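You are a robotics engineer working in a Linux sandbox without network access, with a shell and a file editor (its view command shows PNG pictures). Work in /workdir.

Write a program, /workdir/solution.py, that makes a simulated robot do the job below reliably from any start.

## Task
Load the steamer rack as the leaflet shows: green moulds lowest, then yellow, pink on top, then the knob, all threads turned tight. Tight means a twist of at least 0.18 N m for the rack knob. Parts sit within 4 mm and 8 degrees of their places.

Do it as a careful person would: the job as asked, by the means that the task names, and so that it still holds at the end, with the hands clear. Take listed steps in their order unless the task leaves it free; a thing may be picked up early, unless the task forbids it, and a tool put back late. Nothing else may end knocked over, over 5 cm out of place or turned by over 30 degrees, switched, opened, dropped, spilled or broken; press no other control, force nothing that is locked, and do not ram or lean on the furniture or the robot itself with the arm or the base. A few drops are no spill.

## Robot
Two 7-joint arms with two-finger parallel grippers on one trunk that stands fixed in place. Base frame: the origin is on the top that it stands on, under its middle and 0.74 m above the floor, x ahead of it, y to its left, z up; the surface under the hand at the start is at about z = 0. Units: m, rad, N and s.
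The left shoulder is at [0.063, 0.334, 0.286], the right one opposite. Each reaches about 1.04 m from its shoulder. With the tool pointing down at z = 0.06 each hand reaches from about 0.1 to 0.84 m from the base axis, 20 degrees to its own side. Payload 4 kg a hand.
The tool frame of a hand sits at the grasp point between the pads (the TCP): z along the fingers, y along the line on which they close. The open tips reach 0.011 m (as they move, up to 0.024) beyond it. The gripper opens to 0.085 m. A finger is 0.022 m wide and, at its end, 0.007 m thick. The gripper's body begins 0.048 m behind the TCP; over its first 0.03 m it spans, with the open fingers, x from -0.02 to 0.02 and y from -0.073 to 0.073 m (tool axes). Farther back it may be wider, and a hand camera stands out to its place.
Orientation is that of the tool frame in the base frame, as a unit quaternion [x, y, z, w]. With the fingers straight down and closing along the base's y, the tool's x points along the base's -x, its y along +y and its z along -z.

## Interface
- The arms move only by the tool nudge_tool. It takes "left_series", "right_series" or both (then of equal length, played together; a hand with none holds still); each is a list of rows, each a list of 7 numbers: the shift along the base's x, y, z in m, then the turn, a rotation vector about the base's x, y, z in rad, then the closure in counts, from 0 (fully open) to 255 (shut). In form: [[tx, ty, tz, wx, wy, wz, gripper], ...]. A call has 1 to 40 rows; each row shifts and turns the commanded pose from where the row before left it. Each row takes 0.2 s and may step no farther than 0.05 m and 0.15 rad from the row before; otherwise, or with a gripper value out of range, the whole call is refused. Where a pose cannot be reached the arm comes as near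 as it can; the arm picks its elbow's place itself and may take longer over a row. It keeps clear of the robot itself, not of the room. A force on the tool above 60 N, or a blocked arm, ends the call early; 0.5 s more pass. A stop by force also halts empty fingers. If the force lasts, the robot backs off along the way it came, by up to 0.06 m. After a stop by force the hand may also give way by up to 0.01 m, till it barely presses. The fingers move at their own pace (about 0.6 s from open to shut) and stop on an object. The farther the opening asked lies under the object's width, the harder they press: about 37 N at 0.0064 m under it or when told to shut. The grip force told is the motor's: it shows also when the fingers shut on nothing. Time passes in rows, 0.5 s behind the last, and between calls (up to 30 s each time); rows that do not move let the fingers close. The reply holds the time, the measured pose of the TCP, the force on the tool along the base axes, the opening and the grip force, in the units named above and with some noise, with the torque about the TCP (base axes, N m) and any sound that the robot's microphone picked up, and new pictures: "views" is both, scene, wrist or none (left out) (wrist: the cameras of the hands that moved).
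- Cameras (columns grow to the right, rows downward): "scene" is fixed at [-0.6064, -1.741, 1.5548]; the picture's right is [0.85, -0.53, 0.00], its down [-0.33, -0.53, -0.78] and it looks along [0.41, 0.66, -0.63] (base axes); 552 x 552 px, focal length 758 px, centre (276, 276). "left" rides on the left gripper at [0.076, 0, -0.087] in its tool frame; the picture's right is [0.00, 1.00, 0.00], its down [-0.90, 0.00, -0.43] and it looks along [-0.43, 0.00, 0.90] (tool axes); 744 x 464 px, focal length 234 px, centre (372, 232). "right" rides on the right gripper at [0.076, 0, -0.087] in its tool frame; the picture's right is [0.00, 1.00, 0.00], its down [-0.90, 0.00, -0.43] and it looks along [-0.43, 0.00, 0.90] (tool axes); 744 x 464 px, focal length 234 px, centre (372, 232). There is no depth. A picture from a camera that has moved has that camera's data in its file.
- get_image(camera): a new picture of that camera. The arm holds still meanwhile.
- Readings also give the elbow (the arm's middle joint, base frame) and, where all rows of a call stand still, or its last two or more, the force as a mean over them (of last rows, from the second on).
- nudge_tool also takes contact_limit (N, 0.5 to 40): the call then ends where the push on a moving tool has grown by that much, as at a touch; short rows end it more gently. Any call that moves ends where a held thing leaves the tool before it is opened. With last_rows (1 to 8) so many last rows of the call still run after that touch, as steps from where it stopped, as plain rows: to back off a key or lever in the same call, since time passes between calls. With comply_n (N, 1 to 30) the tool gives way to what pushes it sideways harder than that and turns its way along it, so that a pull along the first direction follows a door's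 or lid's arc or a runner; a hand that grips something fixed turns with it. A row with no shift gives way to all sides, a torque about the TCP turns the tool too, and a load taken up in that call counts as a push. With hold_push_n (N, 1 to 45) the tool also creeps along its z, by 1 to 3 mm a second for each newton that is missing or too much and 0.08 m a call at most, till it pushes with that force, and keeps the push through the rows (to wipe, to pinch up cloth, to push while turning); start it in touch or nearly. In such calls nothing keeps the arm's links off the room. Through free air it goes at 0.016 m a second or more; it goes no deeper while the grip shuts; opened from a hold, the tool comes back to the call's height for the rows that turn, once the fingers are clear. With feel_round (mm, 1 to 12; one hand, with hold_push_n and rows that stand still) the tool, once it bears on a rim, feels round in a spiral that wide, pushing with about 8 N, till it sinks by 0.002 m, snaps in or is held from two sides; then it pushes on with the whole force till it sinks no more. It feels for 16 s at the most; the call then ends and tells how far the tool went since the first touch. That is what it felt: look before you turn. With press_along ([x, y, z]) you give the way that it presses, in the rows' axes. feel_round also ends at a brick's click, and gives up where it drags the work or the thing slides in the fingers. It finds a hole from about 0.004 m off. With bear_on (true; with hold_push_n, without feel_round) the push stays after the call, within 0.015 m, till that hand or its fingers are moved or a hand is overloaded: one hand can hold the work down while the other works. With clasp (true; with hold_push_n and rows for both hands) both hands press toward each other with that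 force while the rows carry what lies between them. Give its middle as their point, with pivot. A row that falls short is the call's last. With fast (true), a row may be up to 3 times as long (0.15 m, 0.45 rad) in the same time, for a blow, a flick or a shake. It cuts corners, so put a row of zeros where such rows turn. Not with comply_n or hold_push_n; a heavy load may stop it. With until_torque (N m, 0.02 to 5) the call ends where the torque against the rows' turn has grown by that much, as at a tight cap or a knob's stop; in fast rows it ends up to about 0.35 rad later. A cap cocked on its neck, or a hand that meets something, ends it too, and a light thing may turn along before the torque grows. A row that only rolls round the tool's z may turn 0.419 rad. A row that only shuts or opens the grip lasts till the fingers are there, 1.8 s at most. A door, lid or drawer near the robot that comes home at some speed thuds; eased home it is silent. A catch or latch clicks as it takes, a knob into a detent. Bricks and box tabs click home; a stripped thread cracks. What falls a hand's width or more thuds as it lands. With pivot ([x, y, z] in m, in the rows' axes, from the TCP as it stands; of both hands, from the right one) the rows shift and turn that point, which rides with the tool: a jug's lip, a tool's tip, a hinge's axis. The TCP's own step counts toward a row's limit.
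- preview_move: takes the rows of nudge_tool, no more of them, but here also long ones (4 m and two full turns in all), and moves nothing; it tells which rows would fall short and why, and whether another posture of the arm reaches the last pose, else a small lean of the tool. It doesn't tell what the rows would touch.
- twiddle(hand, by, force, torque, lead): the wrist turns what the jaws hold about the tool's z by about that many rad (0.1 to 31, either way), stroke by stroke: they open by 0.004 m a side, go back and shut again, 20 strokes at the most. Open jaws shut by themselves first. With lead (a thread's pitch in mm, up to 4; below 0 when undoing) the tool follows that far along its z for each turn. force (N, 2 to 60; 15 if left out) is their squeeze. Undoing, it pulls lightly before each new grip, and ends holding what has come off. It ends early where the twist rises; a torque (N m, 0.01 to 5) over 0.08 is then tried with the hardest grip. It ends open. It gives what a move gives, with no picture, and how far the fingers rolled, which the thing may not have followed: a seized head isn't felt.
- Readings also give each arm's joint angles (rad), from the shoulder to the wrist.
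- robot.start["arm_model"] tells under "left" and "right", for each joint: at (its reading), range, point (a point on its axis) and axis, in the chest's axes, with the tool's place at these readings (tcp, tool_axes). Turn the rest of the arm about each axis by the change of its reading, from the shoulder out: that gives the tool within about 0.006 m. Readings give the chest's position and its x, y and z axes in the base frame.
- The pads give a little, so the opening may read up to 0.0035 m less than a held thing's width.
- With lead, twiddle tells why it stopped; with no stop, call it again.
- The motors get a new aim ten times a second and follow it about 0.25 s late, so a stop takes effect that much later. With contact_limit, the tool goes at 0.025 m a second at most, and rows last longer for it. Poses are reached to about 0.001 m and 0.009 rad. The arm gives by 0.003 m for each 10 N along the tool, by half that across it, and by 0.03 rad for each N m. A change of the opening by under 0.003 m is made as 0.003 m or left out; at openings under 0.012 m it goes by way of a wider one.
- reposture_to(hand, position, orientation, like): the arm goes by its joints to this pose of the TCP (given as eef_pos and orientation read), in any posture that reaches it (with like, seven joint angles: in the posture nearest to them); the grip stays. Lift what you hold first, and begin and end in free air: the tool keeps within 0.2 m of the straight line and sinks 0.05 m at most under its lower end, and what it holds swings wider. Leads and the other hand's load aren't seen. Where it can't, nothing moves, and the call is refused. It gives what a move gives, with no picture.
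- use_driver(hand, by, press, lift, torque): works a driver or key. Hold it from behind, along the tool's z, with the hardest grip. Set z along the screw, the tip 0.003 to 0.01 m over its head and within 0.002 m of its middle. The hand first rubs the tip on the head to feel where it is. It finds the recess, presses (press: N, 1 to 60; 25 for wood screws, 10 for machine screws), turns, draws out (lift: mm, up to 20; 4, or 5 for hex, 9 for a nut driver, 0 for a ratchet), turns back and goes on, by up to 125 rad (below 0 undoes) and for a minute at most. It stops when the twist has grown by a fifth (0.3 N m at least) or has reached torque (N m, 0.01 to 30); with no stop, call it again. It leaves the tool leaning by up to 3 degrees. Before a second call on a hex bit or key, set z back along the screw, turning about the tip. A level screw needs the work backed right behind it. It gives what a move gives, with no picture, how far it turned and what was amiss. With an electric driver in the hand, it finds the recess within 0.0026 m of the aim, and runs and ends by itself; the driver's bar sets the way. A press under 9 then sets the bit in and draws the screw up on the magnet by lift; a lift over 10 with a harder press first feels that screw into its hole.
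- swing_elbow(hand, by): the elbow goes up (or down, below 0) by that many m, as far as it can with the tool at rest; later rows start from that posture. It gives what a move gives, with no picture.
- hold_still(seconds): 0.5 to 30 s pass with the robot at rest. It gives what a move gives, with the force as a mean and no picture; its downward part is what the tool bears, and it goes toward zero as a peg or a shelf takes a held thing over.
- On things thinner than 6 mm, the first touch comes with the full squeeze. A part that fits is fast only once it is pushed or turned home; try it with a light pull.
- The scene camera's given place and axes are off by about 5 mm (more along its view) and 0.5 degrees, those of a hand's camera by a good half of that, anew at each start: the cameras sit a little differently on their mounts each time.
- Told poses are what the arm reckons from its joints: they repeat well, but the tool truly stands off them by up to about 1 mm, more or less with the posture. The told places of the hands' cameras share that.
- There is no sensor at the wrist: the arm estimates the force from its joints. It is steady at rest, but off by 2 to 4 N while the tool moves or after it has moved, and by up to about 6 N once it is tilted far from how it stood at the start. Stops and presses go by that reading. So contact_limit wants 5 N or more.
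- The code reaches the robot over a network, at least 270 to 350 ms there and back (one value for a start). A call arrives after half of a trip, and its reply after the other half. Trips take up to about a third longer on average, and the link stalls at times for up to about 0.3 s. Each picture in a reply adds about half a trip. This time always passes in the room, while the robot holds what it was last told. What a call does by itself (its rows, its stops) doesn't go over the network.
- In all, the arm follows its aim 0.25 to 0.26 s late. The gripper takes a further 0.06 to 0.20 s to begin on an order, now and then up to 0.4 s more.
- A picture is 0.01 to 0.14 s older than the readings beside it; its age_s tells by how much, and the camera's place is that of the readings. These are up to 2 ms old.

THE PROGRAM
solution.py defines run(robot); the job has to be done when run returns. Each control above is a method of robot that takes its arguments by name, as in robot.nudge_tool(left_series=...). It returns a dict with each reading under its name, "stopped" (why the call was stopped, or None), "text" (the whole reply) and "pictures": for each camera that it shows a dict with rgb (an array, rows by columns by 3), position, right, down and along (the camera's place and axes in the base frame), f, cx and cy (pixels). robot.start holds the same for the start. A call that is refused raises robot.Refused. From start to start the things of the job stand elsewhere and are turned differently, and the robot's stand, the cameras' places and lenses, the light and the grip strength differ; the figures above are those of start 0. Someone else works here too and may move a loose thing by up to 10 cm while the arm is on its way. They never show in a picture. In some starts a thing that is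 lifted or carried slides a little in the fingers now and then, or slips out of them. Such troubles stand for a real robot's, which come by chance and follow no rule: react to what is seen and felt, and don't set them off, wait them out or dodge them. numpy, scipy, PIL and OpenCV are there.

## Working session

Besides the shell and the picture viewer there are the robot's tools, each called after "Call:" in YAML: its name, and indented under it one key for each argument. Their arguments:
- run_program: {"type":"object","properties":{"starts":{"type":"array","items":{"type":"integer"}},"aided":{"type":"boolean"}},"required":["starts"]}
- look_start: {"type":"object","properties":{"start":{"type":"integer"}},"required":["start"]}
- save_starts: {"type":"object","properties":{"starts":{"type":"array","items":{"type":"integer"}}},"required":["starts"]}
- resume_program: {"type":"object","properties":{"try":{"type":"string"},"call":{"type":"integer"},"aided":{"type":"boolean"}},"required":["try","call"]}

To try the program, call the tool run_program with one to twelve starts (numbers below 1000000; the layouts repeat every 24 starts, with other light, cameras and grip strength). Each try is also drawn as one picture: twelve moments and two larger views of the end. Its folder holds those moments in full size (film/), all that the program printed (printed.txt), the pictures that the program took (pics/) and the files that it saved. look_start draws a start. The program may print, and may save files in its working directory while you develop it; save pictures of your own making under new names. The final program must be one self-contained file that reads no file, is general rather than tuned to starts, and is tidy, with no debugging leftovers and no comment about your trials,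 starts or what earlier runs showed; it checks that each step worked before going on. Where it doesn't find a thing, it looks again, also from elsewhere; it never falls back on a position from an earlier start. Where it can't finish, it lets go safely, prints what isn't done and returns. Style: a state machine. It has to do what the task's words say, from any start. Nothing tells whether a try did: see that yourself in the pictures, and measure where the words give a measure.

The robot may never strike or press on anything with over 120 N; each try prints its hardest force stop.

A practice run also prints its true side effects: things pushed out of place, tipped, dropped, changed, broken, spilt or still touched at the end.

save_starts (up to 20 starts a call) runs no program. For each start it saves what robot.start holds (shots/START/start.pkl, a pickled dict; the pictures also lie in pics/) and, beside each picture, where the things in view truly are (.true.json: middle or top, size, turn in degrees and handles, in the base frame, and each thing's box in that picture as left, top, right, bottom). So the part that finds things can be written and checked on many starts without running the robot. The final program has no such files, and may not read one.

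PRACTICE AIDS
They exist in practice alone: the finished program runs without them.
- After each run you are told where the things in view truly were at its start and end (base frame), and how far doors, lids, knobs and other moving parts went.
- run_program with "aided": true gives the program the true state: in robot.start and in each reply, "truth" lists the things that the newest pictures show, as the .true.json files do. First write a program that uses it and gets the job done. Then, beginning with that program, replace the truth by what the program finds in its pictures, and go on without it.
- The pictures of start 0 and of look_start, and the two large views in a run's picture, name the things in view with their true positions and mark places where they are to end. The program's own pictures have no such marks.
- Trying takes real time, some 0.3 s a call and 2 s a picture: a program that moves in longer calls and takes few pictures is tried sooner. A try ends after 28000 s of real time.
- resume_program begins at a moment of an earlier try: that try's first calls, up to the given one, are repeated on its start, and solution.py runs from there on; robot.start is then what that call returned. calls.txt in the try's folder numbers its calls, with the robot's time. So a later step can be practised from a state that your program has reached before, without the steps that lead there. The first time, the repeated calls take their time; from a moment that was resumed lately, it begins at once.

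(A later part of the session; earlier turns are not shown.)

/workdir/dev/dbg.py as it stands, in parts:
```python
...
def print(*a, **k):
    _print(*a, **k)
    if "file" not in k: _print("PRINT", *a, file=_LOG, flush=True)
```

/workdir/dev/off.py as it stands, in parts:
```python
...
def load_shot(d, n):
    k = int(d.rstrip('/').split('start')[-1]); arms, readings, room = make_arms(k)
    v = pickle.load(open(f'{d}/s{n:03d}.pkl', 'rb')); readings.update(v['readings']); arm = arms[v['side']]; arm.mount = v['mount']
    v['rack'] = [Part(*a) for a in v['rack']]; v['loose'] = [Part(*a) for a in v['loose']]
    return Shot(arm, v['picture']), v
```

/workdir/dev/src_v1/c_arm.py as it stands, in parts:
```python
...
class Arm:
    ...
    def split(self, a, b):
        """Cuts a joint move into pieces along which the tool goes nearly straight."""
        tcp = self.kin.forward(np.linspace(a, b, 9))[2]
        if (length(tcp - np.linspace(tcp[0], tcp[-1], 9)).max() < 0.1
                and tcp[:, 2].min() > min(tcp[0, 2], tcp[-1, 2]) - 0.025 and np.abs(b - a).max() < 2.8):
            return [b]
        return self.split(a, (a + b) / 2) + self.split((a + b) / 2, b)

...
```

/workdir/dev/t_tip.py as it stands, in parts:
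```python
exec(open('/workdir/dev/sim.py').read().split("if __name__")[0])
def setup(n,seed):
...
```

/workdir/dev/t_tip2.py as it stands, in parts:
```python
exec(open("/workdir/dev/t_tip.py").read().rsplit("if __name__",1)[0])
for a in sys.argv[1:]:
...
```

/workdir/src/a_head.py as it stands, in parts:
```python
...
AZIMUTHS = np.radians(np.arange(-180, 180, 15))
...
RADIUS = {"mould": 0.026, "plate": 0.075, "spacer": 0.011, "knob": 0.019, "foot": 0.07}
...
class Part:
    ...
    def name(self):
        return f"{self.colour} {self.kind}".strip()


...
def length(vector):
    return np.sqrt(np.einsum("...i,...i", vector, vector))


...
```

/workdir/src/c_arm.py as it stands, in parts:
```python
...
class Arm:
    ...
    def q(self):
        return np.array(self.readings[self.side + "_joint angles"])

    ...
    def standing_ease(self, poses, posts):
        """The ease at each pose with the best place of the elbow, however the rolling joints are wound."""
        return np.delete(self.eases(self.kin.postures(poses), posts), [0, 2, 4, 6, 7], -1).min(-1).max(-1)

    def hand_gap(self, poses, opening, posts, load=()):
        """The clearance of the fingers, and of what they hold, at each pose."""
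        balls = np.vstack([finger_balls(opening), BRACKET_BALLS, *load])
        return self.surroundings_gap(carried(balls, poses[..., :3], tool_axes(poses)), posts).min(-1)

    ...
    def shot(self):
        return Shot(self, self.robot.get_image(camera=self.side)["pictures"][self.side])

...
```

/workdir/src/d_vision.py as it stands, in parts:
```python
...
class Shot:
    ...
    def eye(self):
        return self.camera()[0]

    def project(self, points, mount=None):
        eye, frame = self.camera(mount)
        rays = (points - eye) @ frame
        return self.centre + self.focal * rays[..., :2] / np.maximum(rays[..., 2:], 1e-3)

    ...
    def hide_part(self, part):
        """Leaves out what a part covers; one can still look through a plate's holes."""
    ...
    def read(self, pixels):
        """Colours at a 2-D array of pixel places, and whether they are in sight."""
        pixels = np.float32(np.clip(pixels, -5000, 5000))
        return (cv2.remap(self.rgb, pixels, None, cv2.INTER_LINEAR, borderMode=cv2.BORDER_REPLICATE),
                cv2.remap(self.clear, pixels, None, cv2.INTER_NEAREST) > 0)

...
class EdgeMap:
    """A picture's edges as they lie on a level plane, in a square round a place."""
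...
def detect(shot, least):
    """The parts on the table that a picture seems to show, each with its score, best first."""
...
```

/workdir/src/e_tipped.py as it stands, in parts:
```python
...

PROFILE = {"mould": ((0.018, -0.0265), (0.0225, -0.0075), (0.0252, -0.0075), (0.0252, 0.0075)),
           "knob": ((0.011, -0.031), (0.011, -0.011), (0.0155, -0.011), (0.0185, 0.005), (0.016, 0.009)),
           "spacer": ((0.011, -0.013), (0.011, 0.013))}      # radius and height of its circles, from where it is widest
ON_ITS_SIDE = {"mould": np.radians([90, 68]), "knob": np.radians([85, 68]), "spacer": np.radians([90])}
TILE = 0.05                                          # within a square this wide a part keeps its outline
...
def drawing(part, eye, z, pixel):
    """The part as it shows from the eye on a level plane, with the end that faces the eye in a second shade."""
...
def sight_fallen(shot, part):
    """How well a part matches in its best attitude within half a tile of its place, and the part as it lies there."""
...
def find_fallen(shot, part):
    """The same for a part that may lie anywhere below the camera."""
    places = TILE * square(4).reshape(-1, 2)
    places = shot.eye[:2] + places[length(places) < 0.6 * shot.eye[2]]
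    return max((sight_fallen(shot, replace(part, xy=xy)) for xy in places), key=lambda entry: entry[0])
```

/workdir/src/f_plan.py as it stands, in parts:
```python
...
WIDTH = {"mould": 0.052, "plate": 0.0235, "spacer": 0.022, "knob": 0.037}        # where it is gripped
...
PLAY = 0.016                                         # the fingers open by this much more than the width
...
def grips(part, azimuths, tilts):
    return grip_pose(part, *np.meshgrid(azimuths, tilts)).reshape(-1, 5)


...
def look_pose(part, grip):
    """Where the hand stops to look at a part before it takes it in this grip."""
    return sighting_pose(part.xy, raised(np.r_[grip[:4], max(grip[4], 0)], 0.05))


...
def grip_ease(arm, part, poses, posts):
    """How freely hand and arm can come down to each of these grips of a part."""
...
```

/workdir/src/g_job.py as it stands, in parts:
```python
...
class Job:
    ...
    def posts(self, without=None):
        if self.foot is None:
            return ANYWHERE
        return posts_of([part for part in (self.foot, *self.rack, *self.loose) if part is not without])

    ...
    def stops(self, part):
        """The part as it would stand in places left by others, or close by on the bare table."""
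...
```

```bash
cd /workdir; export OMP_NUM_THREADS=1; cat > dev/t_tip3.py <<'EOF'
exec(open("/workdir/dev/t_tip.py").read().rsplit("if __name__",1)[0])
for a in sys.argv[1:]:
    job,t=setup(*map(int,a.split(':'))); posts=job.posts(t); print(a,t.name,t.xy,round(math.degrees(t.yaw)),'tip',t.tip)
    goals=[replace(s,tip=0.0 if s.lying else math.pi/2) for s in job.stops(t)]
    for arm in job.arms.values():
        picks=grips(t,[t.yaw+math.pi],np.radians([-40,-30,-20,-10,0,10,20]))
        looks=np.array([look_pose(t,p) for p in picks])
        print('  ',arm.side,'z',picks[:,2],'hand',(arm.hand_gap(picks,WIDTH[t.kind]+PLAY,posts)*1000).round(),(arm.hand_gap(picks,WIDTH[t.kind],posts)*1000).round(),'ease',grip_ease(arm,t,picks,posts).round(1),'look',arm.standing_ease(looks,posts).round(1),(arm.hand_gap(looks,WIDTH[t.kind]+PLAY,posts)*1000).round())
        print('       places',[[int((grip_ease(arm,g,grips(g,AZIMUTHS,np.radians([tl])),posts)>=0).sum()) for tl in (50,60,70)] for g in goals])
EOF
python3 dev/t_tip3.py 6:1 13:1 16:1 21:1 18:1 0:1
```

```text
6:1 green mould [ 0.169 -0.152] 56 tip 1.5707963267948966
   left z [0.04  0.041 0.04  0.039 0.038 0.039 0.04 ] hand [-6. 11. 15. 18. 20. 23. 23.] [-6. 10. 14. 17. 20. 25. 29.] ease [-1.2  0.1  0.5  1.2  1.6  0.2 -1.6] look [-0.2 -0.2 -0.2 -0.2 -0.2 -1.1 -1.9] [-11. -11. -11. -11. -11. -12.  -9.]
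       places [[8, 3, 0], [6, 2, 0], [8, 2, 1], [10, 10, 9], [2, 3, 1], [7, 6, 1]]
   right z [0.04  0.041 0.04  0.039 0.038 0.039 0.04 ] hand [-6. 11. 15. 18. 20. 23. 23.] [-6. 10. 14. 17. 20. 25. 29.] ease [-1.2  0.1  0.5 -0.  -0.7 -1.4 -2.6] look [-1.3 -1.3 -1.3 -1.3 -1.3 -1.7 -2.4] [19. 19. 19. 19. 19. 18. 20.]
       places [[9, 4, 0], [7, 4, 1], [8, 2, 1], [7, 7, 3], [2, 3, 1], [4, 5, 1]]
13:1 knob [0.397 0.159] 80 tip 1.5707963267948966
   left z [0.031 0.032 0.032 0.031 0.029 0.031 0.032] hand [ 58.  59.  59.  40.  20.   1. -15.] [ 57.  59.  60.  40.  20.   1. -15.] ease [ 1.1  1.1  1.1  1.2  1.2 -0.3 -2.3] look [0.9 0.9 0.9 0.9 0.8 0.8 0.6] [-25. -25. -25. -25. -25. -13.  -2.]
       places [[7, 5, 5], [13, 10, 11], [16, 5, 4], [5, 3, 2]]
   right z [0.031 0.032 0.032 0.031 0.029 0.031 0.032] hand [ 58.  59.  59.  40.  20.   1. -15.] [ 57.  59.  60.  40.  20.   1. -15.] ease [-10.  -10.    0.6   1.3   1.2  -0.3  -2.3] look [0.9 0.9 0.9 0.9 0.8 0.8 0.6] [-25. -25. -25. -25. -25. -13.  -2.]
       places [[3, 1, 1], [9, 5, 6], [9, 5, 5], [7, 4, 4]]
16:1 yellow mould [ 0.359 -0.343] -16 tip 1.5707963267948966
   left z [0.04  0.041 0.04  0.039 0.038 0.039 0.04 ] hand [15. 31. 29. 23. 18. 11.  5.] [15. 29. 33. 28. 23. 16.  8.] ease [-10.  -10.  -10.  -10.  -10.    0.4   0.2] look [0.5 0.5 0.5 0.5 0.5 0.9 0.8] [ 1.  1.  1.  1.  0.  4. 12.]
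       places [[1, 0, 0], [0, 0, 0], [14, 7, 7], [5, 2, 3]]
   right z [0.04  0.041 0.04  0.039 0.038 0.039 0.04 ] hand [15. 31. 29. 23. 18. 11.  5.] [15. 29. 33. 28. 23. 16.  8.] ease [ 0.1  1.   1.6  1.1  0.4 -0.3 -0.9] look [-0.2 -0.2 -0.2 -0.2 -0.3 -0.7 -1.1] [ 1.  1.  1.  1.  0.  4. 12.]
       places [[7, 4, 2], [8, 6, 5], [12, 6, 4], [11, 5, 2]]
21:1 pink mould [ 0.245 -0.339] -25 tip 1.5707963267948966
   left z [0.04  0.041 0.04  0.039 0.038 0.039 0.04 ] hand [52. 49. 47. 45. 43. 41. 41.] [58. 56. 51. 46. 43. 41. 41.] ease [-10.  -10.  -10.   -0.6   0.6  -0.4  -1.8] look [-0.7 -0.7 -0.7 -0.7 -0.7 -1.4 -1.9] [-15. -15. -15. -15. -15. -16. -14.]
       places [[0, 0, 0], [0, 0, 0], [0, 0, 0], [3, 0, 1]]
   right z [0.04  0.041 0.04  0.039 0.038 0.039 0.04 ] hand [52. 49. 47. 45. 43. 41. 41.] [58. 56. 51. 46. 43. 41. 41.] ease [  1.4   0.9   0.3  -0.4  -1.   -1.7 -10. ] look [-1.5 -1.4 -1.4 -1.5 -1.5 -1.8 -2.2] [15. 15. 15. 15. 15. 14. 15.]
       places [[2, 2, 2], [5, 4, 4], [7, 5, 5], [8, 6, 5]]
18:1 pink mould [ 0.471 -0.123] 176 tip 1.5707963267948966
   left z [0.04  0.041 0.04  0.039 0.038 0.039 0.04 ] hand [-13.  -6.   3.  14.  21.   7. -14.] [-13.  -6.   3.  14.  20.   7. -14.] ease [-2.1 -1.2  0.   1.1  1.6  0.5 -2.1] look [ 0.2  0.2  0.2  0.2  0.2 -0.1 -0.4] [-18. -18. -18. -19. -19. -22. -25.]
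       places [[7, 3, 3], [11, 4, 3], [2, 2, 1], [7, 2, 1]]
   right z [0.04  0.041 0.04  0.039 0.038 0.039 0.04 ] hand [-13.  -6.   3.  14.  21.   7. -14.] [-13.  -6.   3.  14.  20.   7. -14.] ease [-2.1 -1.2  0.   1.1  1.6  0.5 -2.1] look [ 0.2  0.2  0.2  0.2  0.2 -0.1 -0.4] [-18. -18. -18. -19. -19. -22. -25.]
       places [[10, 5, 5], [16, 6, 6], [4, 3, 3], [10, 4, 4]]
0:1 yellow mould [ 0.391 -0.409] -179 tip 1.5707963267948966
   left z [0.04  0.041 0.04  0.039 0.038 0.039 0.04 ] hand [21. 22. 22. 22. 22. 22.  5.] [22. 25. 25. 25. 24. 25.  5.] ease [-10. -10. -10. -10. -10. -10. -10.] look [-10. -10. -10. -10. -10. -10. -10.] [-3. -3. -3. -3. -4. -3. -6.]
       places [[3, 0, 0], [4, 0, 0], [6, 3, 3], [5, 2, 0]]
   right z [0.04  0.041 0.04  0.039 0.038 0.039 0.04 ] hand [21. 22. 22. 22. 22. 22.  5.] [22. 25. 25. 25. 24. 25.  5.] ease [-1.7 -1.1 -0.4  0.2  0.9  1.5  0.2] look [0.8 0.8 0.8 0.8 0.8 0.5 0.2] [-3. -3. -3. -3. -4. -3. -6.]
       places [[8, 3, 0], [10, 3, 1], [10, 5, 1], [8, 5, 2]]
```

```bash
cd /workdir; export OMP_NUM_THREADS=1; ls runs/029_start58/*.pkl | wc -l; ls runs/032_start7/*.pkl | wc -l; ls runs/032_start12/*.pkl | wc -l; ls runs/033_start20/*.pkl | wc -l;  ls runs/033_start4/*.pkl | wc -l; cat dev/e14.py; cat dev/show.py; cat > dev/t_fall.py <<'EOF'
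exec(open('/workdir/dev/off.py').read())
def go(d,ns,name):
    for n in ns:
        try: shot,v=load_shot('/workdir/runs/'+d,n)
        except FileNotFoundError: break
        kind=name.split()[-1]; col=name.split()[0] if kind=='mould' else ''
        tr=[(t['centre'],t.get('yaw'),t.get('tilt')) for t in v['truth'] or [] if t['name'].endswith(name) and (t.get('tilt') or 0)>20]
        for p in v['loose']+v['rack']: shot.hide_part(p)
        t0=time.process_time(); s,p=find_fallen(shot,Part(kind,np.zeros(2),.002,colour=col))
        print(d,n,v['state'],'eye',shot.eye,f'score {s:.2f}',p.xy,f'tip {math.degrees(p.tip):.0f} yaw {math.degrees(p.yaw):.0f} cpu {time.process_time()-t0:.1f}',tr,flush=True)
if __name__=='__main__':
    a,b=map(int,sys.argv[2].split('-')); go(sys.argv[1],range(a,b+1),sys.argv[3])
EOF
python3 dev/t_fall.py 029_start58 52-66 "pink mould"
```

```text
65
36
33
20
20

def lay(job, part, rng):
    arms = [job.arms[s] for s in (("right", "left") if part.kind == "mould" else ("left", "right"))]
    arms[1].park(job.posts())
    goal = replace(part, tip=math.pi / 2)
    job.way = job.direct(arms[:1], [part], [goal], 20)
    if not job.way: print("no way", part.name); return
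    job.transfer = job.way.aim.purpose; arm = job.transfer.arm
    job.notice = lambda shot: False
    job.approach(); job.grasp(); job.carry(); job.set_down()
    del job.notice
    job._state = "laid " + part.name
    arm.shot()
    t = _pk.load(open(f"s{_N[0]:03d}.pkl", "rb"))["truth"]
    t = [x for x in t if x["name"].endswith(part.kind) and part.colour in x["name"]]
    t = min(t, key=lambda x: length(np.array(x["centre"][:2]) - part.xy), default=None)
    print(part.name, "from", part.xy.round(3), part.base.round(3), "az", round(math.degrees(arm.pose[3])), "->", t and (t["centre"], t["tilt"], t["yaw"]))
    return arm, t

def run(robot):
    job = Job(robot); job.survey(); rng = np.random.default_rng(int(abs(job.foot.xy[0]) * 1e6))
    todo = [p for p in job.loose if p.kind in ("spacer", "knob")]
    todo += [min((p for p in job.loose if p.colour == c), key=lambda p: p.xy[0]) for c in MOULD_COLOURS]
    for part in todo:
        try:
            r = lay(job, part, rng)
            if r and r[1]:
                arm, t = r
                job.loose.append(replace(part, xy=np.array(t["centre"][:2]), tip=1.5))
                for z, off in ((.19, .003), (.3, .05)):
                    arm.stand_over(np.r_[np.array(t["centre"][:2]) + rng.uniform(-off, off, 2), z], arm.pose[3], job.posts()); arm.shot()
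        except Trouble as e:
            print("trouble", part.name, e); job.let_go()
    job._state = "overview"
    for view in SURVEY_VIEWS: job.look_from(*view)
import sys,pickle,numpy as np,cv2,glob
# show.py cols scale [run/]n[:box] ...   run like 014_start1
cols=int(sys.argv[1]); sc=float(sys.argv[2]); ims=[]; box=None
for a in sys.argv[3:]:
    if '/' in a: d,a=a.split('/'); d=glob.glob(f'/workdir/runs/{d.replace("s","_start")}')[0]
    n,*b=a.split(':'); im=np.asarray(pickle.load(open(f'{d}/s{int(n):03d}.pkl','rb'))['picture']['rgb'])[...,::-1]
    if b: box=list(map(int,b[0].split(',')))
    if box: im=im[box[1]:box[3],box[0]:box[2]]
    im=cv2.resize(im,None,fx=sc,fy=sc,interpolation=cv2.INTER_CUBIC if sc>1 else cv2.INTER_AREA); cv2.putText(im,d.split('start')[1]+'/'+n,(3,14),0,.5,(255,255,0)); ims.append(im)
while len(ims)%cols: ims.append(ims[0]*0)
cv2.imwrite('/workdir/pics/z.png',np.vstack([np.hstack(ims[i:i+cols]) for i in range(0,len(ims),cols)]))
029_start58 52 approach eye [ 0.463 -0.377  0.198] score 0.37 [ 0.453 -0.352] tip 90 yaw -165 cpu 17.9 []
029_start58 53 search eye [ 0.513 -0.405  0.214] score 0.63 [ 0.427 -0.405] tip 90 yaw -135 cpu 14.6 []
029_start58 54 search eye [ 0.417 -0.206  0.361] score 0.52 [ 0.494 -0.064] tip 90 yaw 15 cpu 17.6 []
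029_start58 55 search eye [ 0.304 -0.454  0.36 ] score 0.85 [ 0.429 -0.406] tip 90 yaw -135 cpu 18.0 []
029_start58 56 search eye [ 0.303 -0.155  0.36 ] score 0.55 [ 0.479 -0.074] tip 90 yaw -90 cpu 14.9 []
029_start58 57 search eye [ 0.32  -0.053  0.363] score 0.19 [ 0.443 -0.06 ] tip 0 yaw 0 cpu 17.5 []
029_start58 58 search eye [ 0.326 -0.037  0.361] score 0.41 [ 0.228 -0.058] tip 90 yaw -180 cpu 17.4 []
029_start58 59 search eye [ 0.096 -0.606  0.36 ] score 0.35 [ 0.272 -0.63 ] tip 90 yaw 90 cpu 17.5 []
029_start58 60 search eye [-0.12  -0.165  0.36 ] score 0.08 [-0.094  0.019] tip 90 yaw -150 cpu 16.8 []
029_start58 61 search eye [0.201 0.2   0.363] score 0.00 [ 0.151 -0.   ] tip 0 yaw 0 cpu 18.1 []
029_start58 62 search eye [-0.185 -0.398  0.36 ] score 0.00 [-0.235 -0.598] tip 0 yaw 0 cpu 18.2 []
029_start58 63 search eye [0.451 0.3   0.332] score 0.00 [0.351 0.15 ] tip 0 yaw 0 cpu 15.4 []
029_start58 64 search eye [0.379 0.218 0.333] score 0.00 [0.279 0.068] tip 0 yaw 0 cpu 14.3 []
029_start58 65 search eye [0.331 0.248 0.363] score 0.02 [0.494 0.159] tip 90 yaw -75 cpu 20.0 []
```

```bash
cd /workdir; export OMP_NUM_THREADS=1; rm -f pics/z.png; python3 dev/show.py 2 1 029s58/53 54 55 56; python3 - <<'EOF'
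exec(open('/workdir/dev/off.py').read())
s,v=load_shot('/workdir/runs/029_start58',54)
print([(p.name,p.xy) for p in v['loose']], v['foot'])
print(s.project(np.array([.494,-.064,.026])))
EOF
```

```text
[('knob', array([ 0.448, -0.06 ]))] [ 0.295 -0.197]
[324.228 245.331]
```

View /workdir/pics/z.png

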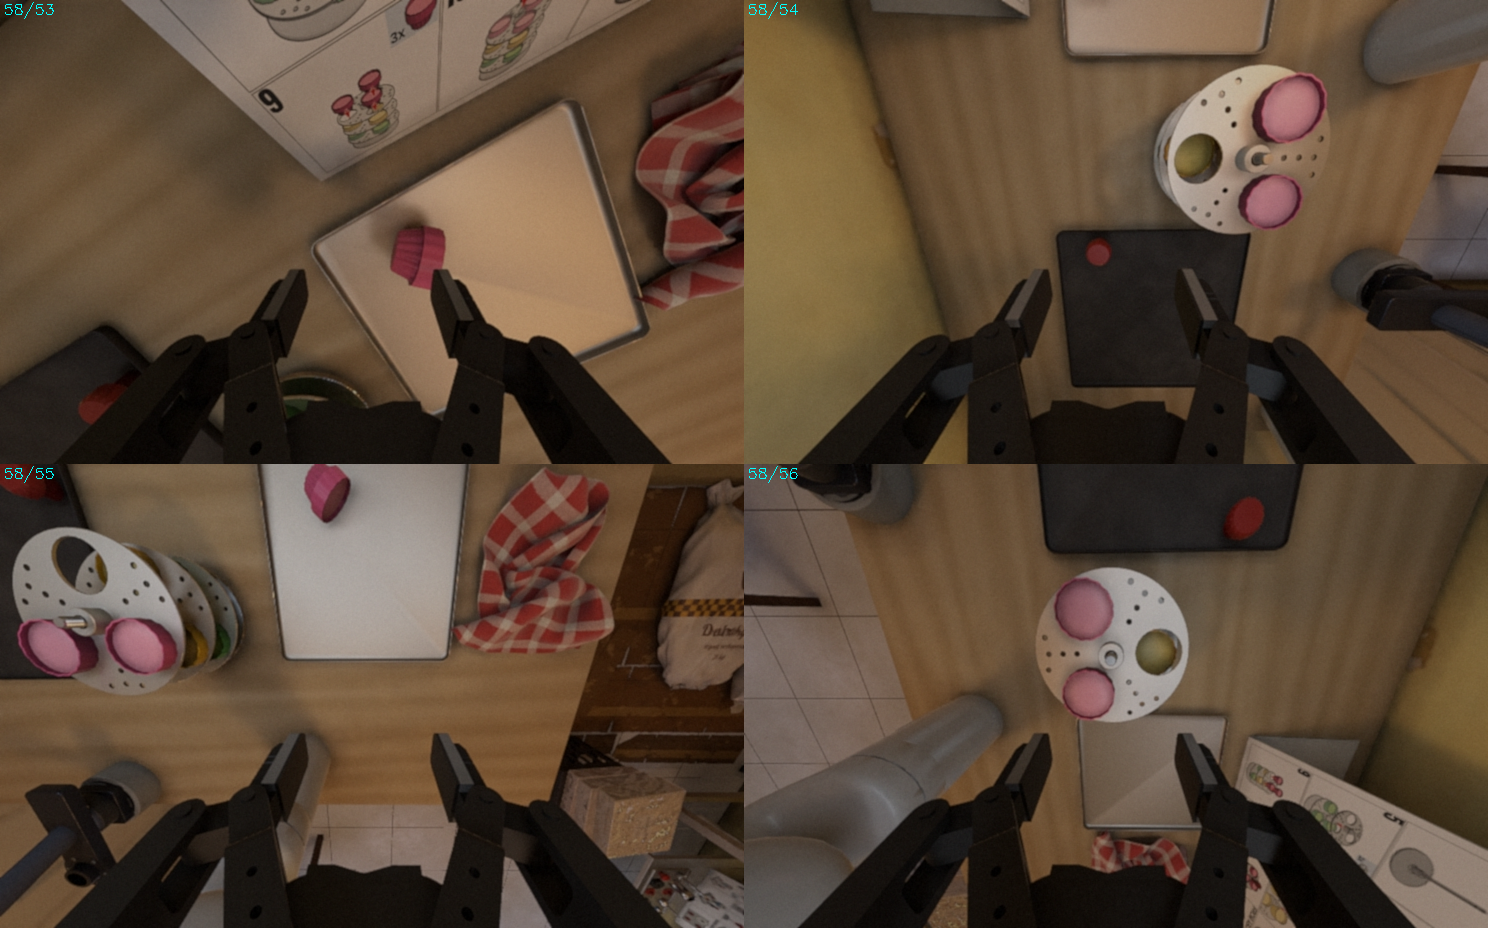

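```bash
cd /workdir; export OMP_NUM_THREADS=1; (python3 dev/t_fall.py 032_start7 27-33 "pink mould" > /tmp/a.txt &  python3 dev/t_fall.py 032_start12 15-24 "spacer" > /tmp/b.txt; wait); cat /tmp/a.txt /tmp/b.txt; grep -h "PRINT" runs/033_start*/log.txt; grep -h "shot s" runs/033_start20/log.txt | wc -l
```

```text
032_start7 27 dropped pink mould eye [ 0.283 -0.259  0.297] score 0.31 [ 0.358 -0.328] tip 68 yaw 30 cpu 14.4 []
032_start7 28 approach eye [ 0.454 -0.311  0.2  ] score 0.22 [ 0.369 -0.334] tip 90 yaw -45 cpu 16.9 []
032_start7 29 dropped green mould eye [ 0.46  -0.287  0.235] score 0.21 [ 0.454 -0.168] tip 90 yaw 165 cpu 12.2 []
032_start7 30 dropped green mould eye [ 0.443 -0.295  0.243] score 0.42 [ 0.344 -0.344] tip 68 yaw -90 cpu 13.3 []
032_start7 31 overview eye [ 0.329 -0.038  0.362] score 0.43 [ 0.283 -0.252] tip 0 yaw 0 cpu 17.2 []
032_start7 32 overview eye [ 0.302 -0.159  0.362] score 0.31 [ 0.445 -0.143] tip 68 yaw -150 cpu 16.3 []
032_start7 33 overview eye [ 0.299 -0.452  0.362] score 0.40 [ 0.239 -0.625] tip 68 yaw -105 cpu 16.9 []
032_start12 15 dropped spacer eye [0.422 0.475 0.246] score 0.25 [0.328 0.588] tip 90 yaw -180 cpu 2.9 [([0.426, 0.48, 0.01], -112.0, 90)]
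032_start12 16 approach eye [0.306 0.203 0.185] score 0.42 [0.293 0.101] tip 90 yaw -180 cpu 2.5 [([0.426, 0.48, 0.01], -112.0, 90)]
032_start12 17 dropped plate eye [0.306 0.26  0.242] score 0.36 [0.33  0.147] tip 90 yaw -165 cpu 3.5 [([0.426, 0.48, 0.01], -112.0, 90)]
032_start12 18 dropped plate eye [0.318 0.196 0.288] score 0.42 [0.314 0.02 ] tip 90 yaw -75 cpu 3.9 [([0.426, 0.48, 0.01], -112.0, 90)]
032_start12 19 approach eye [ 0.372 -0.156  0.207] score 0.55 [ 0.275 -0.129] tip 90 yaw -180 cpu 3.4 [([0.426, 0.48, 0.01], -112.0, 90)]
032_start12 20 dropped yellow mould eye [ 0.375 -0.161  0.246] score 0.55 [ 0.267 -0.133] tip 90 yaw -90 cpu 2.6 [([0.426, 0.48, 0.01], -112.0, 90)]
032_start12 21 dropped yellow mould eye [ 0.358 -0.138  0.266] score 0.52 [ 0.473 -0.132] tip 90 yaw -180 cpu 4.2 [([0.426, 0.48, 0.01], -112.0, 90)]
032_start12 22 approach eye [ 0.45  -0.158  0.207] score 0.54 [ 0.475 -0.133] tip 90 yaw -180 cpu 3.5 [([0.426, 0.48, 0.01], -112.0, 90)]
032_start12 23 dropped pink mould eye [ 0.458 -0.169  0.246] score 0.49 [ 0.478 -0.133] tip 90 yaw -180 cpu 2.5 [([0.426, 0.48, 0.01], -112.0, 90)]
032_start12 24 dropped pink mould eye [ 0.454 -0.135  0.26 ] score 0.51 [ 0.278 -0.127] tip 90 yaw -180 cpu 3.4 [([0.426, 0.48, 0.01], -112.0, 90)]
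PRINT knob from [0.384 0.16 ] 0.004 az -90 -> ([0.381, 0.176, 0.023], 90, 0.0)
PRINT spacer from [0.394 0.383] 0.003 az -75 -> ([0.392, 0.392, 0.014], 90, 16.0)
PRINT no way spacer
PRINT no way green mould
PRINT no way yellow mould
PRINT no way pink mould
PRINT spacer from [0.405 0.289] 0.003 az -120 -> ([0.409, 0.298, 0.02], 118, 56.0)
PRINT knob from [ 0.423 -0.131] 0.002 az -135 -> ([0.435, -0.117, 0.019], 90, 135.0)
PRINT no way spacer
PRINT no way green mould
PRINT no way yellow mould
PRINT no way pink mould
20
```

```bash
cd /workdir; export OMP_NUM_THREADS=1; rm -f pics/z.png; python3 dev/show.py 3 .7 032s7/26 27 28 29 31 32 032s12/15 033s20/8 9 10 12 13; for d in 033_start20 033_start4; do grep -E "^PRINT|shot s" runs/$d/log.txt | tr '\n' ' ' | cut -c1-1200; echo; done
```

```text
  #10 shot s001 right   #15 shot s002 right   #17 shot s003 right   #20 shot s004 left   #23 shot s005 left   #25 shot s006 left   #30 shot s007 left   #43 shot s008 left PRINT knob from [0.384 0.16 ] 0.004 az -90 -> ([0.381, 0.176, 0.023], 90, 0.0)   #45 shot s009 left   #47 shot s010 left   #52 shot s011 left   #64 shot s012 left PRINT spacer from [0.394 0.383] 0.003 az -75 -> ([0.392, 0.392, 0.014], 90, 16.0)   #66 shot s013 left   #68 shot s014 left PRINT no way spacer PRINT no way green mould PRINT no way yellow mould PRINT no way pink mould   #73 shot s015 right   #77 shot s016 right   #79 shot s017 right   #83 shot s018 left   #86 shot s019 left   #88 shot s020 left 

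  #6 shot s001 right   #8 shot s002 right   #10 shot s003 right   #16 shot s004 left   #19 shot s005 left   #23 shot s006 left   #27 shot s007 left   #40 shot s008 left PRINT spacer from [0.405 0.289] 0.003 az -120 -> ([0.409, 0.298, 0.02], 118, 56.0)   #42 shot s009 left   #44 shot s010 left   #47 shot s011 left   #59 shot s012 left PRINT knob from [ 0.423 -0.131] 0.002 az -135 -> ([0.435, -0.117, 0.019], 90, 135.0)   #61 shot s013 left   #63 shot s014 left PRINT no way spacer PRINT no way green mould PRINT no way yellow mould PRINT no way pink mould   #68 shot s015 right   #72 shot s016 right   #74 shot s017 right   #77 shot s018 left   #81 shot s019 left   #83 shot s020 left 
```

View /workdir/pics/z.png

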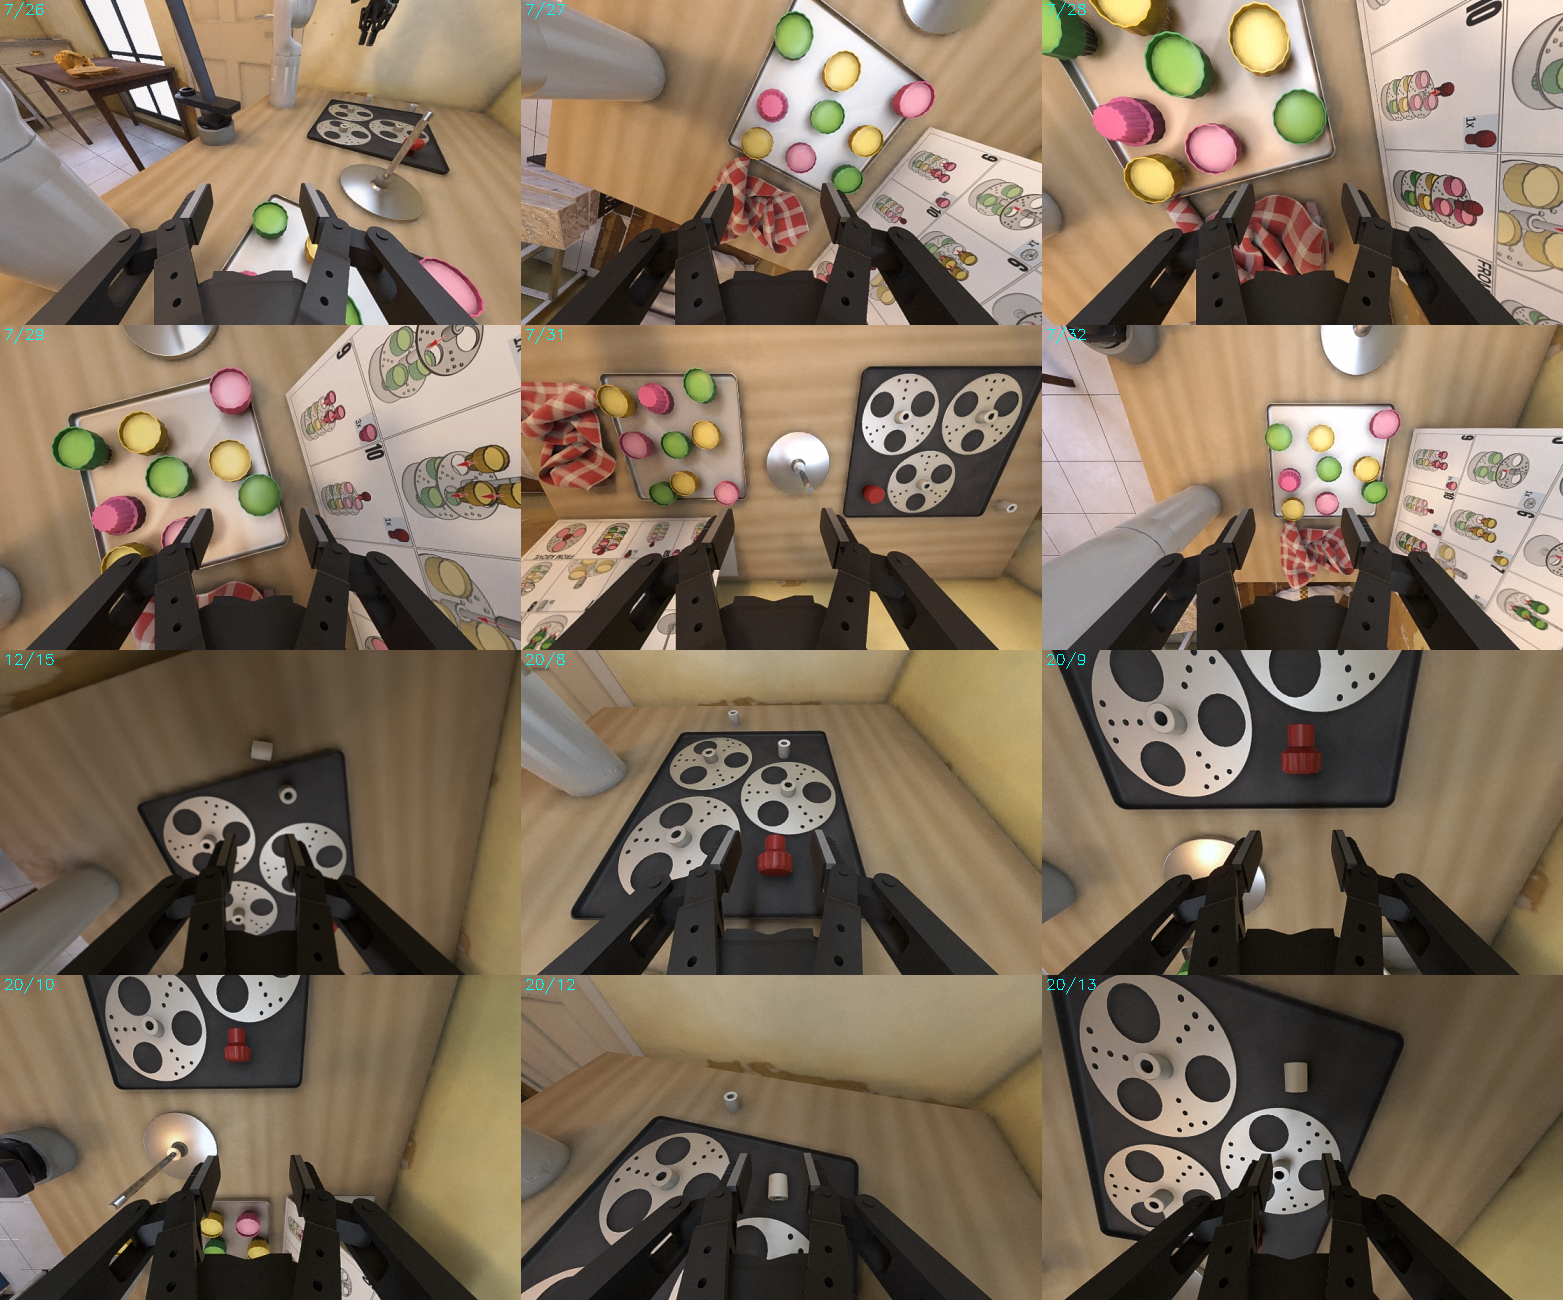

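```bash
cd /workdir; export OMP_NUM_THREADS=1; cat > dev/t_fall.py <<'EOF'
exec(open('/workdir/dev/off.py').read())
def go(d,ns,name,xy,wide):
    for n in ns:
        try: shot,v=load_shot('/workdir/runs/'+d,n)
        except FileNotFoundError: break
        kind=name.split()[-1]; col=name.split()[0] if kind=='mould' else ''
        if length(shot.eye[:2]-xy)>.7*shot.eye[2]: continue
        det=[(round(float(s),2),p.name) for s,p in detect(shot,.5) if length(p.xy-xy)<.03]
        for p in v['loose']+v['rack']:
            if p.name!=name or length(p.xy-xy)>.05: shot.hide_part(p)
        t0=time.process_time(); s,p=(find_fallen if wide else sight_fallen)(shot,Part(kind,xy,.002,colour=col))
        print(d,n,v['state'],'eye',shot.eye,f'score {s:.2f}',p.xy,f'tip {math.degrees(p.tip):.0f} yaw {math.degrees(p.yaw):.0f} cpu {time.process_time()-t0:.1f}','detect',det,flush=True)
W=int(os.environ.get('WIDE',0))
go('029_start58',range(53,60),'pink mould',np.array([.428,-.405]),W)
go('032_start7',range(27,37),'pink mould',np.array([.30,-.33]),W)
go('032_start12',range(15,34),'spacer',np.array([.426,.48]),W)
go('033_start20',range(8,21),'knob',np.array([.381,.176]),W)
go('033_start20',range(12,21),'spacer',np.array([.392,.392]),W)
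go('033_start4',range(8,21),'spacer',np.array([.409,.298]),W)
go('033_start4',range(12,21),'knob',np.array([.435,-.117]),W)
EOF
python3 dev/t_fall.py
```

```text
029_start58 53 search eye [ 0.513 -0.405  0.214] score 0.71 [ 0.426 -0.405] tip 90 yaw -135 cpu 0.7 detect []
029_start58 54 search eye [ 0.417 -0.206  0.361] score 0.00 [ 0.428 -0.405] tip 0 yaw 0 cpu 0.0 detect []
029_start58 55 search eye [ 0.304 -0.454  0.36 ] score 0.82 [ 0.429 -0.405] tip 90 yaw -135 cpu 0.3 detect [(0.69, 'pink mould')]
032_start7 27 dropped pink mould eye [ 0.283 -0.259  0.297] score 0.00 [ 0.3  -0.33] tip 0 yaw 0 cpu 0.4 detect [(0.77, 'yellow mould')]
032_start7 30 dropped green mould eye [ 0.443 -0.295  0.243] score 0.00 [ 0.3  -0.33] tip 0 yaw 0 cpu 0.5 detect [(0.82, 'yellow mould')]
032_start7 32 overview eye [ 0.302 -0.159  0.362] score 0.00 [ 0.3  -0.33] tip 0 yaw 0 cpu 0.3 detect [(0.76, 'yellow mould')]
032_start7 33 overview eye [ 0.299 -0.452  0.362] score 0.00 [ 0.3  -0.33] tip 0 yaw 0 cpu 0.3 detect [(0.78, 'yellow mould')]
032_start12 15 dropped spacer eye [0.422 0.475 0.246] score 0.10 [0.451 0.469] tip 90 yaw -165 cpu 0.1 detect []
032_start12 33 overview eye [0.333 0.249 0.36 ] score 0.00 [0.426 0.48 ] tip 0 yaw 0 cpu 0.1 detect []
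033_start20 8 laid knob eye [0.389 0.108 0.205] score 0.47 [0.38  0.165] tip 85 yaw -90 cpu 0.5 detect []
033_start20 9 laid knob eye [0.383 0.171 0.187] score 0.59 [0.381 0.162] tip 85 yaw -90 cpu 0.7 detect []
033_start20 10 laid knob eye [0.416 0.128 0.296] score 0.66 [0.38  0.164] tip 85 yaw -90 cpu 0.4 detect []
033_start20 14 laid spacer eye [0.376 0.342 0.297] score 0.54 [0.382 0.159] tip 85 yaw -90 cpu 0.3 detect []
033_start20 15 overview eye [ 0.332 -0.041  0.356] score 0.57 [0.381 0.166] tip 85 yaw -90 cpu 0.3 detect []
033_start20 18 overview eye [0.382 0.224 0.326] score 0.68 [0.381 0.162] tip 85 yaw -90 cpu 0.3 detect []
033_start20 19 overview eye [ 0.314 -0.049  0.357] score 0.00 [0.381 0.176] tip 0 yaw 0 cpu 0.2 detect []
033_start20 20 overview eye [0.328 0.244 0.357] score 0.68 [0.382 0.162] tip 85 yaw -90 cpu 0.4 detect []
033_start20 12 laid spacer eye [0.413 0.333 0.205] score 0.88 [0.392 0.391] tip 90 yaw -75 cpu 0.1 detect []
033_start20 13 laid spacer eye [0.397 0.393 0.187] score 0.91 [0.392 0.391] tip 90 yaw -75 cpu 0.2 detect []
033_start20 14 laid spacer eye [0.376 0.342 0.297] score 0.90 [0.392 0.392] tip 90 yaw -75 cpu 0.1 detect []
033_start20 18 overview eye [0.382 0.224 0.326] score 0.89 [0.392 0.392] tip 90 yaw -75 cpu 0.1 detect []
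033_start20 20 overview eye [0.328 0.244 0.357] score 0.87 [0.392 0.392] tip 90 yaw -75 cpu 0.1 detect []
033_start4 8 laid spacer eye [0.379 0.243 0.208] score 0.86 [0.41  0.297] tip 90 yaw -120 cpu 0.1 detect []
033_start4 9 laid spacer eye [0.41  0.297 0.187] score 0.69 [0.407 0.293] tip 90 yaw -120 cpu 0.2 detect []
033_start4 10 laid spacer eye [0.438 0.315 0.298] score 0.71 [0.408 0.296] tip 90 yaw -120 cpu 0.1 detect []
033_start4 18 overview eye [0.379 0.22  0.327] score 0.86 [0.409 0.298] tip 90 yaw -120 cpu 0.1 detect []
033_start4 20 overview eye [0.329 0.249 0.359] score 0.80 [0.41  0.297] tip 90 yaw -120 cpu 0.1 detect []
033_start4 12 laid knob eye [ 0.39  -0.167  0.209] score 0.53 [ 0.427 -0.127] tip 85 yaw -135 cpu 0.4 detect []
033_start4 13 laid knob eye [ 0.438 -0.12   0.189] score 0.66 [ 0.426 -0.127] tip 85 yaw -135 cpu 0.5 detect []
033_start4 14 laid knob eye [ 0.449 -0.07   0.298] score 0.76 [ 0.427 -0.127] tip 68 yaw -135 cpu 0.3 detect []
033_start4 15 overview eye [ 0.326 -0.043  0.354] score 0.66 [ 0.426 -0.126] tip 85 yaw -135 cpu 0.2 detect []
033_start4 16 overview eye [ 0.298 -0.158  0.354] score 0.67 [ 0.426 -0.126] tip 85 yaw -135 cpu 0.2 detect []
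033_start4 19 overview eye [ 0.318 -0.051  0.357] score 0.65 [ 0.428 -0.126] tip 85 yaw -135 cpu 0.2 detect []
```

```bash
cd /workdir; export OMP_NUM_THREADS=1; cat > dev/t_fall2.py <<'EOF'
exec(open('/workdir/dev/off.py').read())
def overlay(d,n,name,xy,hide=True):
    shot,v=load_shot('/workdir/runs/'+d,n); kind=name.split()[-1]; col=name.split()[0] if kind=='mould' else ''
    s,p=sight_fallen(shot,Part(kind,np.array(xy),.002,colour=col)); print(d,n,f'{s:.2f}',p.xy,round(math.degrees(p.tip)),round(math.degrees(p.yaw)),[(round(float(s),2),q.name,q.xy) for s,q in detect(shot,.5) if length(q.xy-xy)<.03],[(q.name,q.xy) for q in v['loose'] if length(q.xy-xy)<.08])
    e=EdgeMap(shot,p.xy,RADIUS[kind],.04); sh=drawing(p,shot.eye,RADIUS[kind],e.pixel); im=np.uint8(np.clip(e.rgb,0,255))[...,::-1]
    k=(im.shape[0]-sh.shape[0])//2; sh=np.pad(sh,k) if k>=0 else sh[-k:k,-k:k]
    im=cv2.resize(im,(380,380),interpolation=cv2.INTER_CUBIC); sh=cv2.resize(sh,(380,380),interpolation=cv2.INTER_CUBIC); im2=im.copy()
    for th in (.25,.75): cv2.drawContours(im2,cv2.findContours(np.uint8(sh>th),cv2.RETR_LIST,cv2.CHAIN_APPROX_NONE)[0],-1,(255,255,0),1)
    return im2
ims=[overlay(*a) for a in [('032_start7',27,'pink mould',(.28,-.27)),('032_start7',30,'pink mould',(.28,-.27)),('032_start7',32,'pink mould',(.28,-.27)),('032_start12',15,'spacer',(.426,.48)),
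 ('033_start20',9,'knob',(.381,.17)),('033_start4',13,'knob',(.43,-.12)),('033_start20',8,'knob',(.381,.17)),('029_start58',53,'pink mould',(.428,-.405))]]
cv2.imwrite('/workdir/pics/z.png',np.vstack([np.hstack(ims[:4]),np.hstack(ims[4:])]))
EOF
rm -f pics/z.png; python3 dev/t_fall2.py
```

```text
032_start7 27 0.76 [ 0.275 -0.268] 0 0 [(0.76, 'pink mould', array([ 0.276, -0.268]))] [('yellow mould', array([ 0.28 , -0.317])), ('mould', array([ 0.275, -0.268]))]
032_start7 30 0.64 [ 0.274 -0.268] 180 0 [(0.54, 'pink mould', array([ 0.286, -0.27 ]))] [('yellow mould', array([ 0.28 , -0.317])), ('mould', array([ 0.275, -0.268]))]
032_start7 32 0.78 [ 0.276 -0.263] 0 0 [(0.81, 'pink mould', array([ 0.276, -0.26 ]))] [('yellow mould', array([ 0.28 , -0.317])), ('mould', array([ 0.275, -0.268]))]
032_start12 15 0.70 [0.426 0.478] 90 -30 [] [('mould', array([0.446, 0.414])), ('mould', array([0.426, 0.48 ]))]
033_start20 9 0.57 [0.381 0.163] 85 -90 [] [('knob', array([0.381, 0.176]))]
033_start4 13 0.63 [ 0.426 -0.127] 85 -135 [] [('knob', array([ 0.435, -0.117]))]
033_start20 8 0.50 [0.38  0.165] 85 -90 [] []
029_start58 53 0.71 [ 0.426 -0.405] 90 -135 [] []
```

View /workdir/pics/z.png

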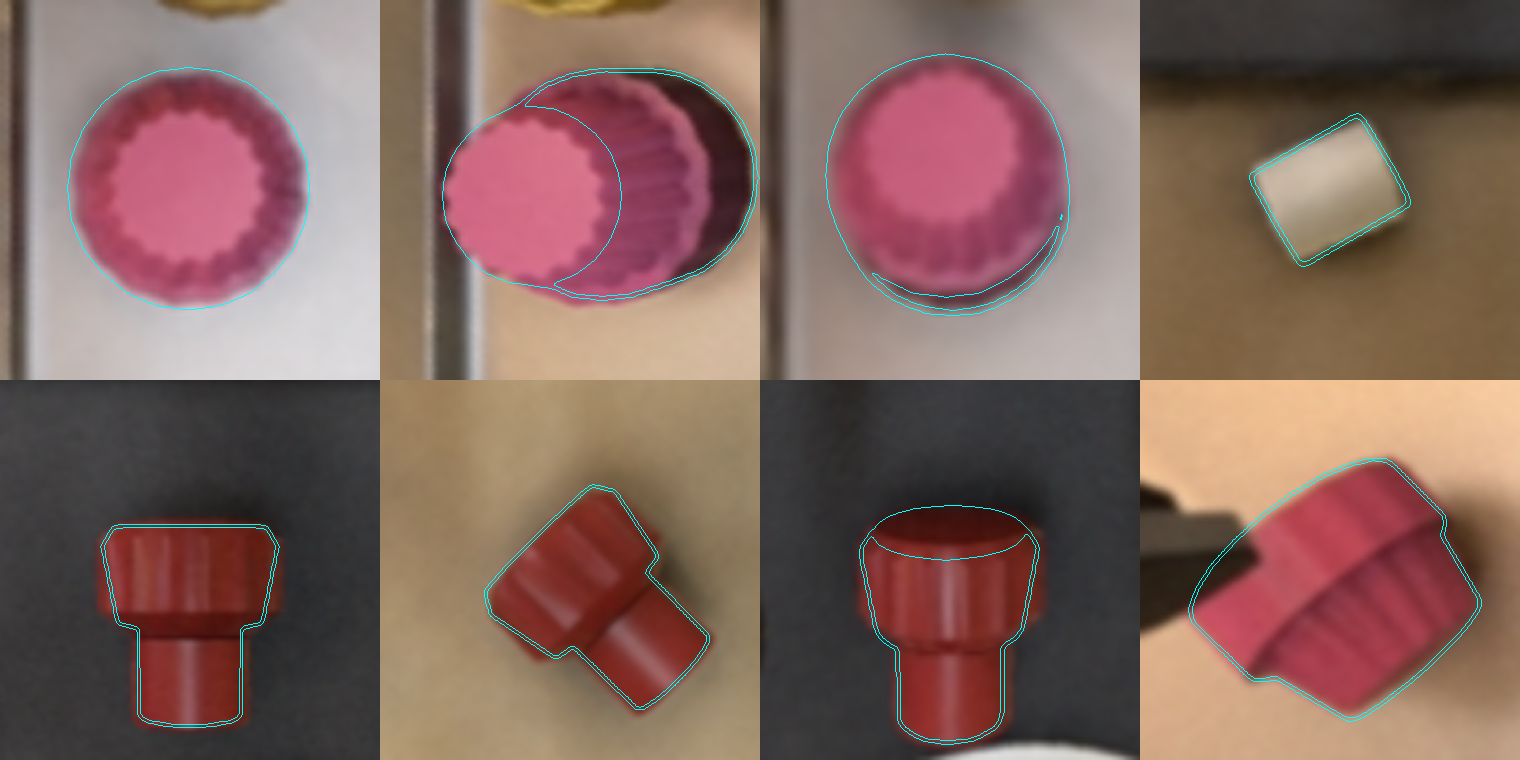

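```bash
cd /workdir; export OMP_NUM_THREADS=1; python3 - <<'EOF'
import re
s=open('src/e_tipped.py').read()
a=s.index('PROFILE = {'); b=s.index('ON_ITS_SIDE')
s=s[:a]+'''PROFILE = {"mould": ((0.0157, -0.0265), (0.0178, -0.0245), (0.0225, -0.0075), (0.0256, -0.0075), (0.0256, 0.0075)),
           "knob": ((0.0117, -0.032), (0.0117, -0.013), (0.019, -0.0085), (0.019, 0.006), (0.016, 0.008)),
           "spacer": ((0.011, -0.013), (0.011, 0.013))}      # radius and height of its circles, from where it is widest
'''+s[b:]
open('src/e_tipped.py','w').write(s)
EOF
rm -f pics/z.png; python3 dev/t_fall2.py
```

```text
032_start7 27 0.83 [ 0.275 -0.268] 180 0 [(0.76, 'pink mould', array([ 0.276, -0.268]))] [('yellow mould', array([ 0.28 , -0.317])), ('mould', array([ 0.275, -0.268]))]
032_start7 30 0.73 [ 0.274 -0.267] 180 0 [(0.54, 'pink mould', array([ 0.286, -0.27 ]))] [('yellow mould', array([ 0.28 , -0.317])), ('mould', array([ 0.275, -0.268]))]
032_start7 32 0.81 [ 0.274 -0.269] 180 0 [(0.81, 'pink mould', array([ 0.276, -0.26 ]))] [('yellow mould', array([ 0.28 , -0.317])), ('mould', array([ 0.275, -0.268]))]
032_start12 15 0.70 [0.426 0.478] 90 -30 [] [('mould', array([0.446, 0.414])), ('mould', array([0.426, 0.48 ]))]
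033_start20 9 0.75 [0.381 0.162] 85 -90 [] [('knob', array([0.381, 0.176]))]
033_start4 13 0.70 [ 0.425 -0.128] 85 -135 [] [('knob', array([ 0.435, -0.117]))]
033_start20 8 0.63 [0.381 0.163] 85 -90 [] []
029_start58 53 0.74 [ 0.427 -0.405] 90 -135 [] []
```

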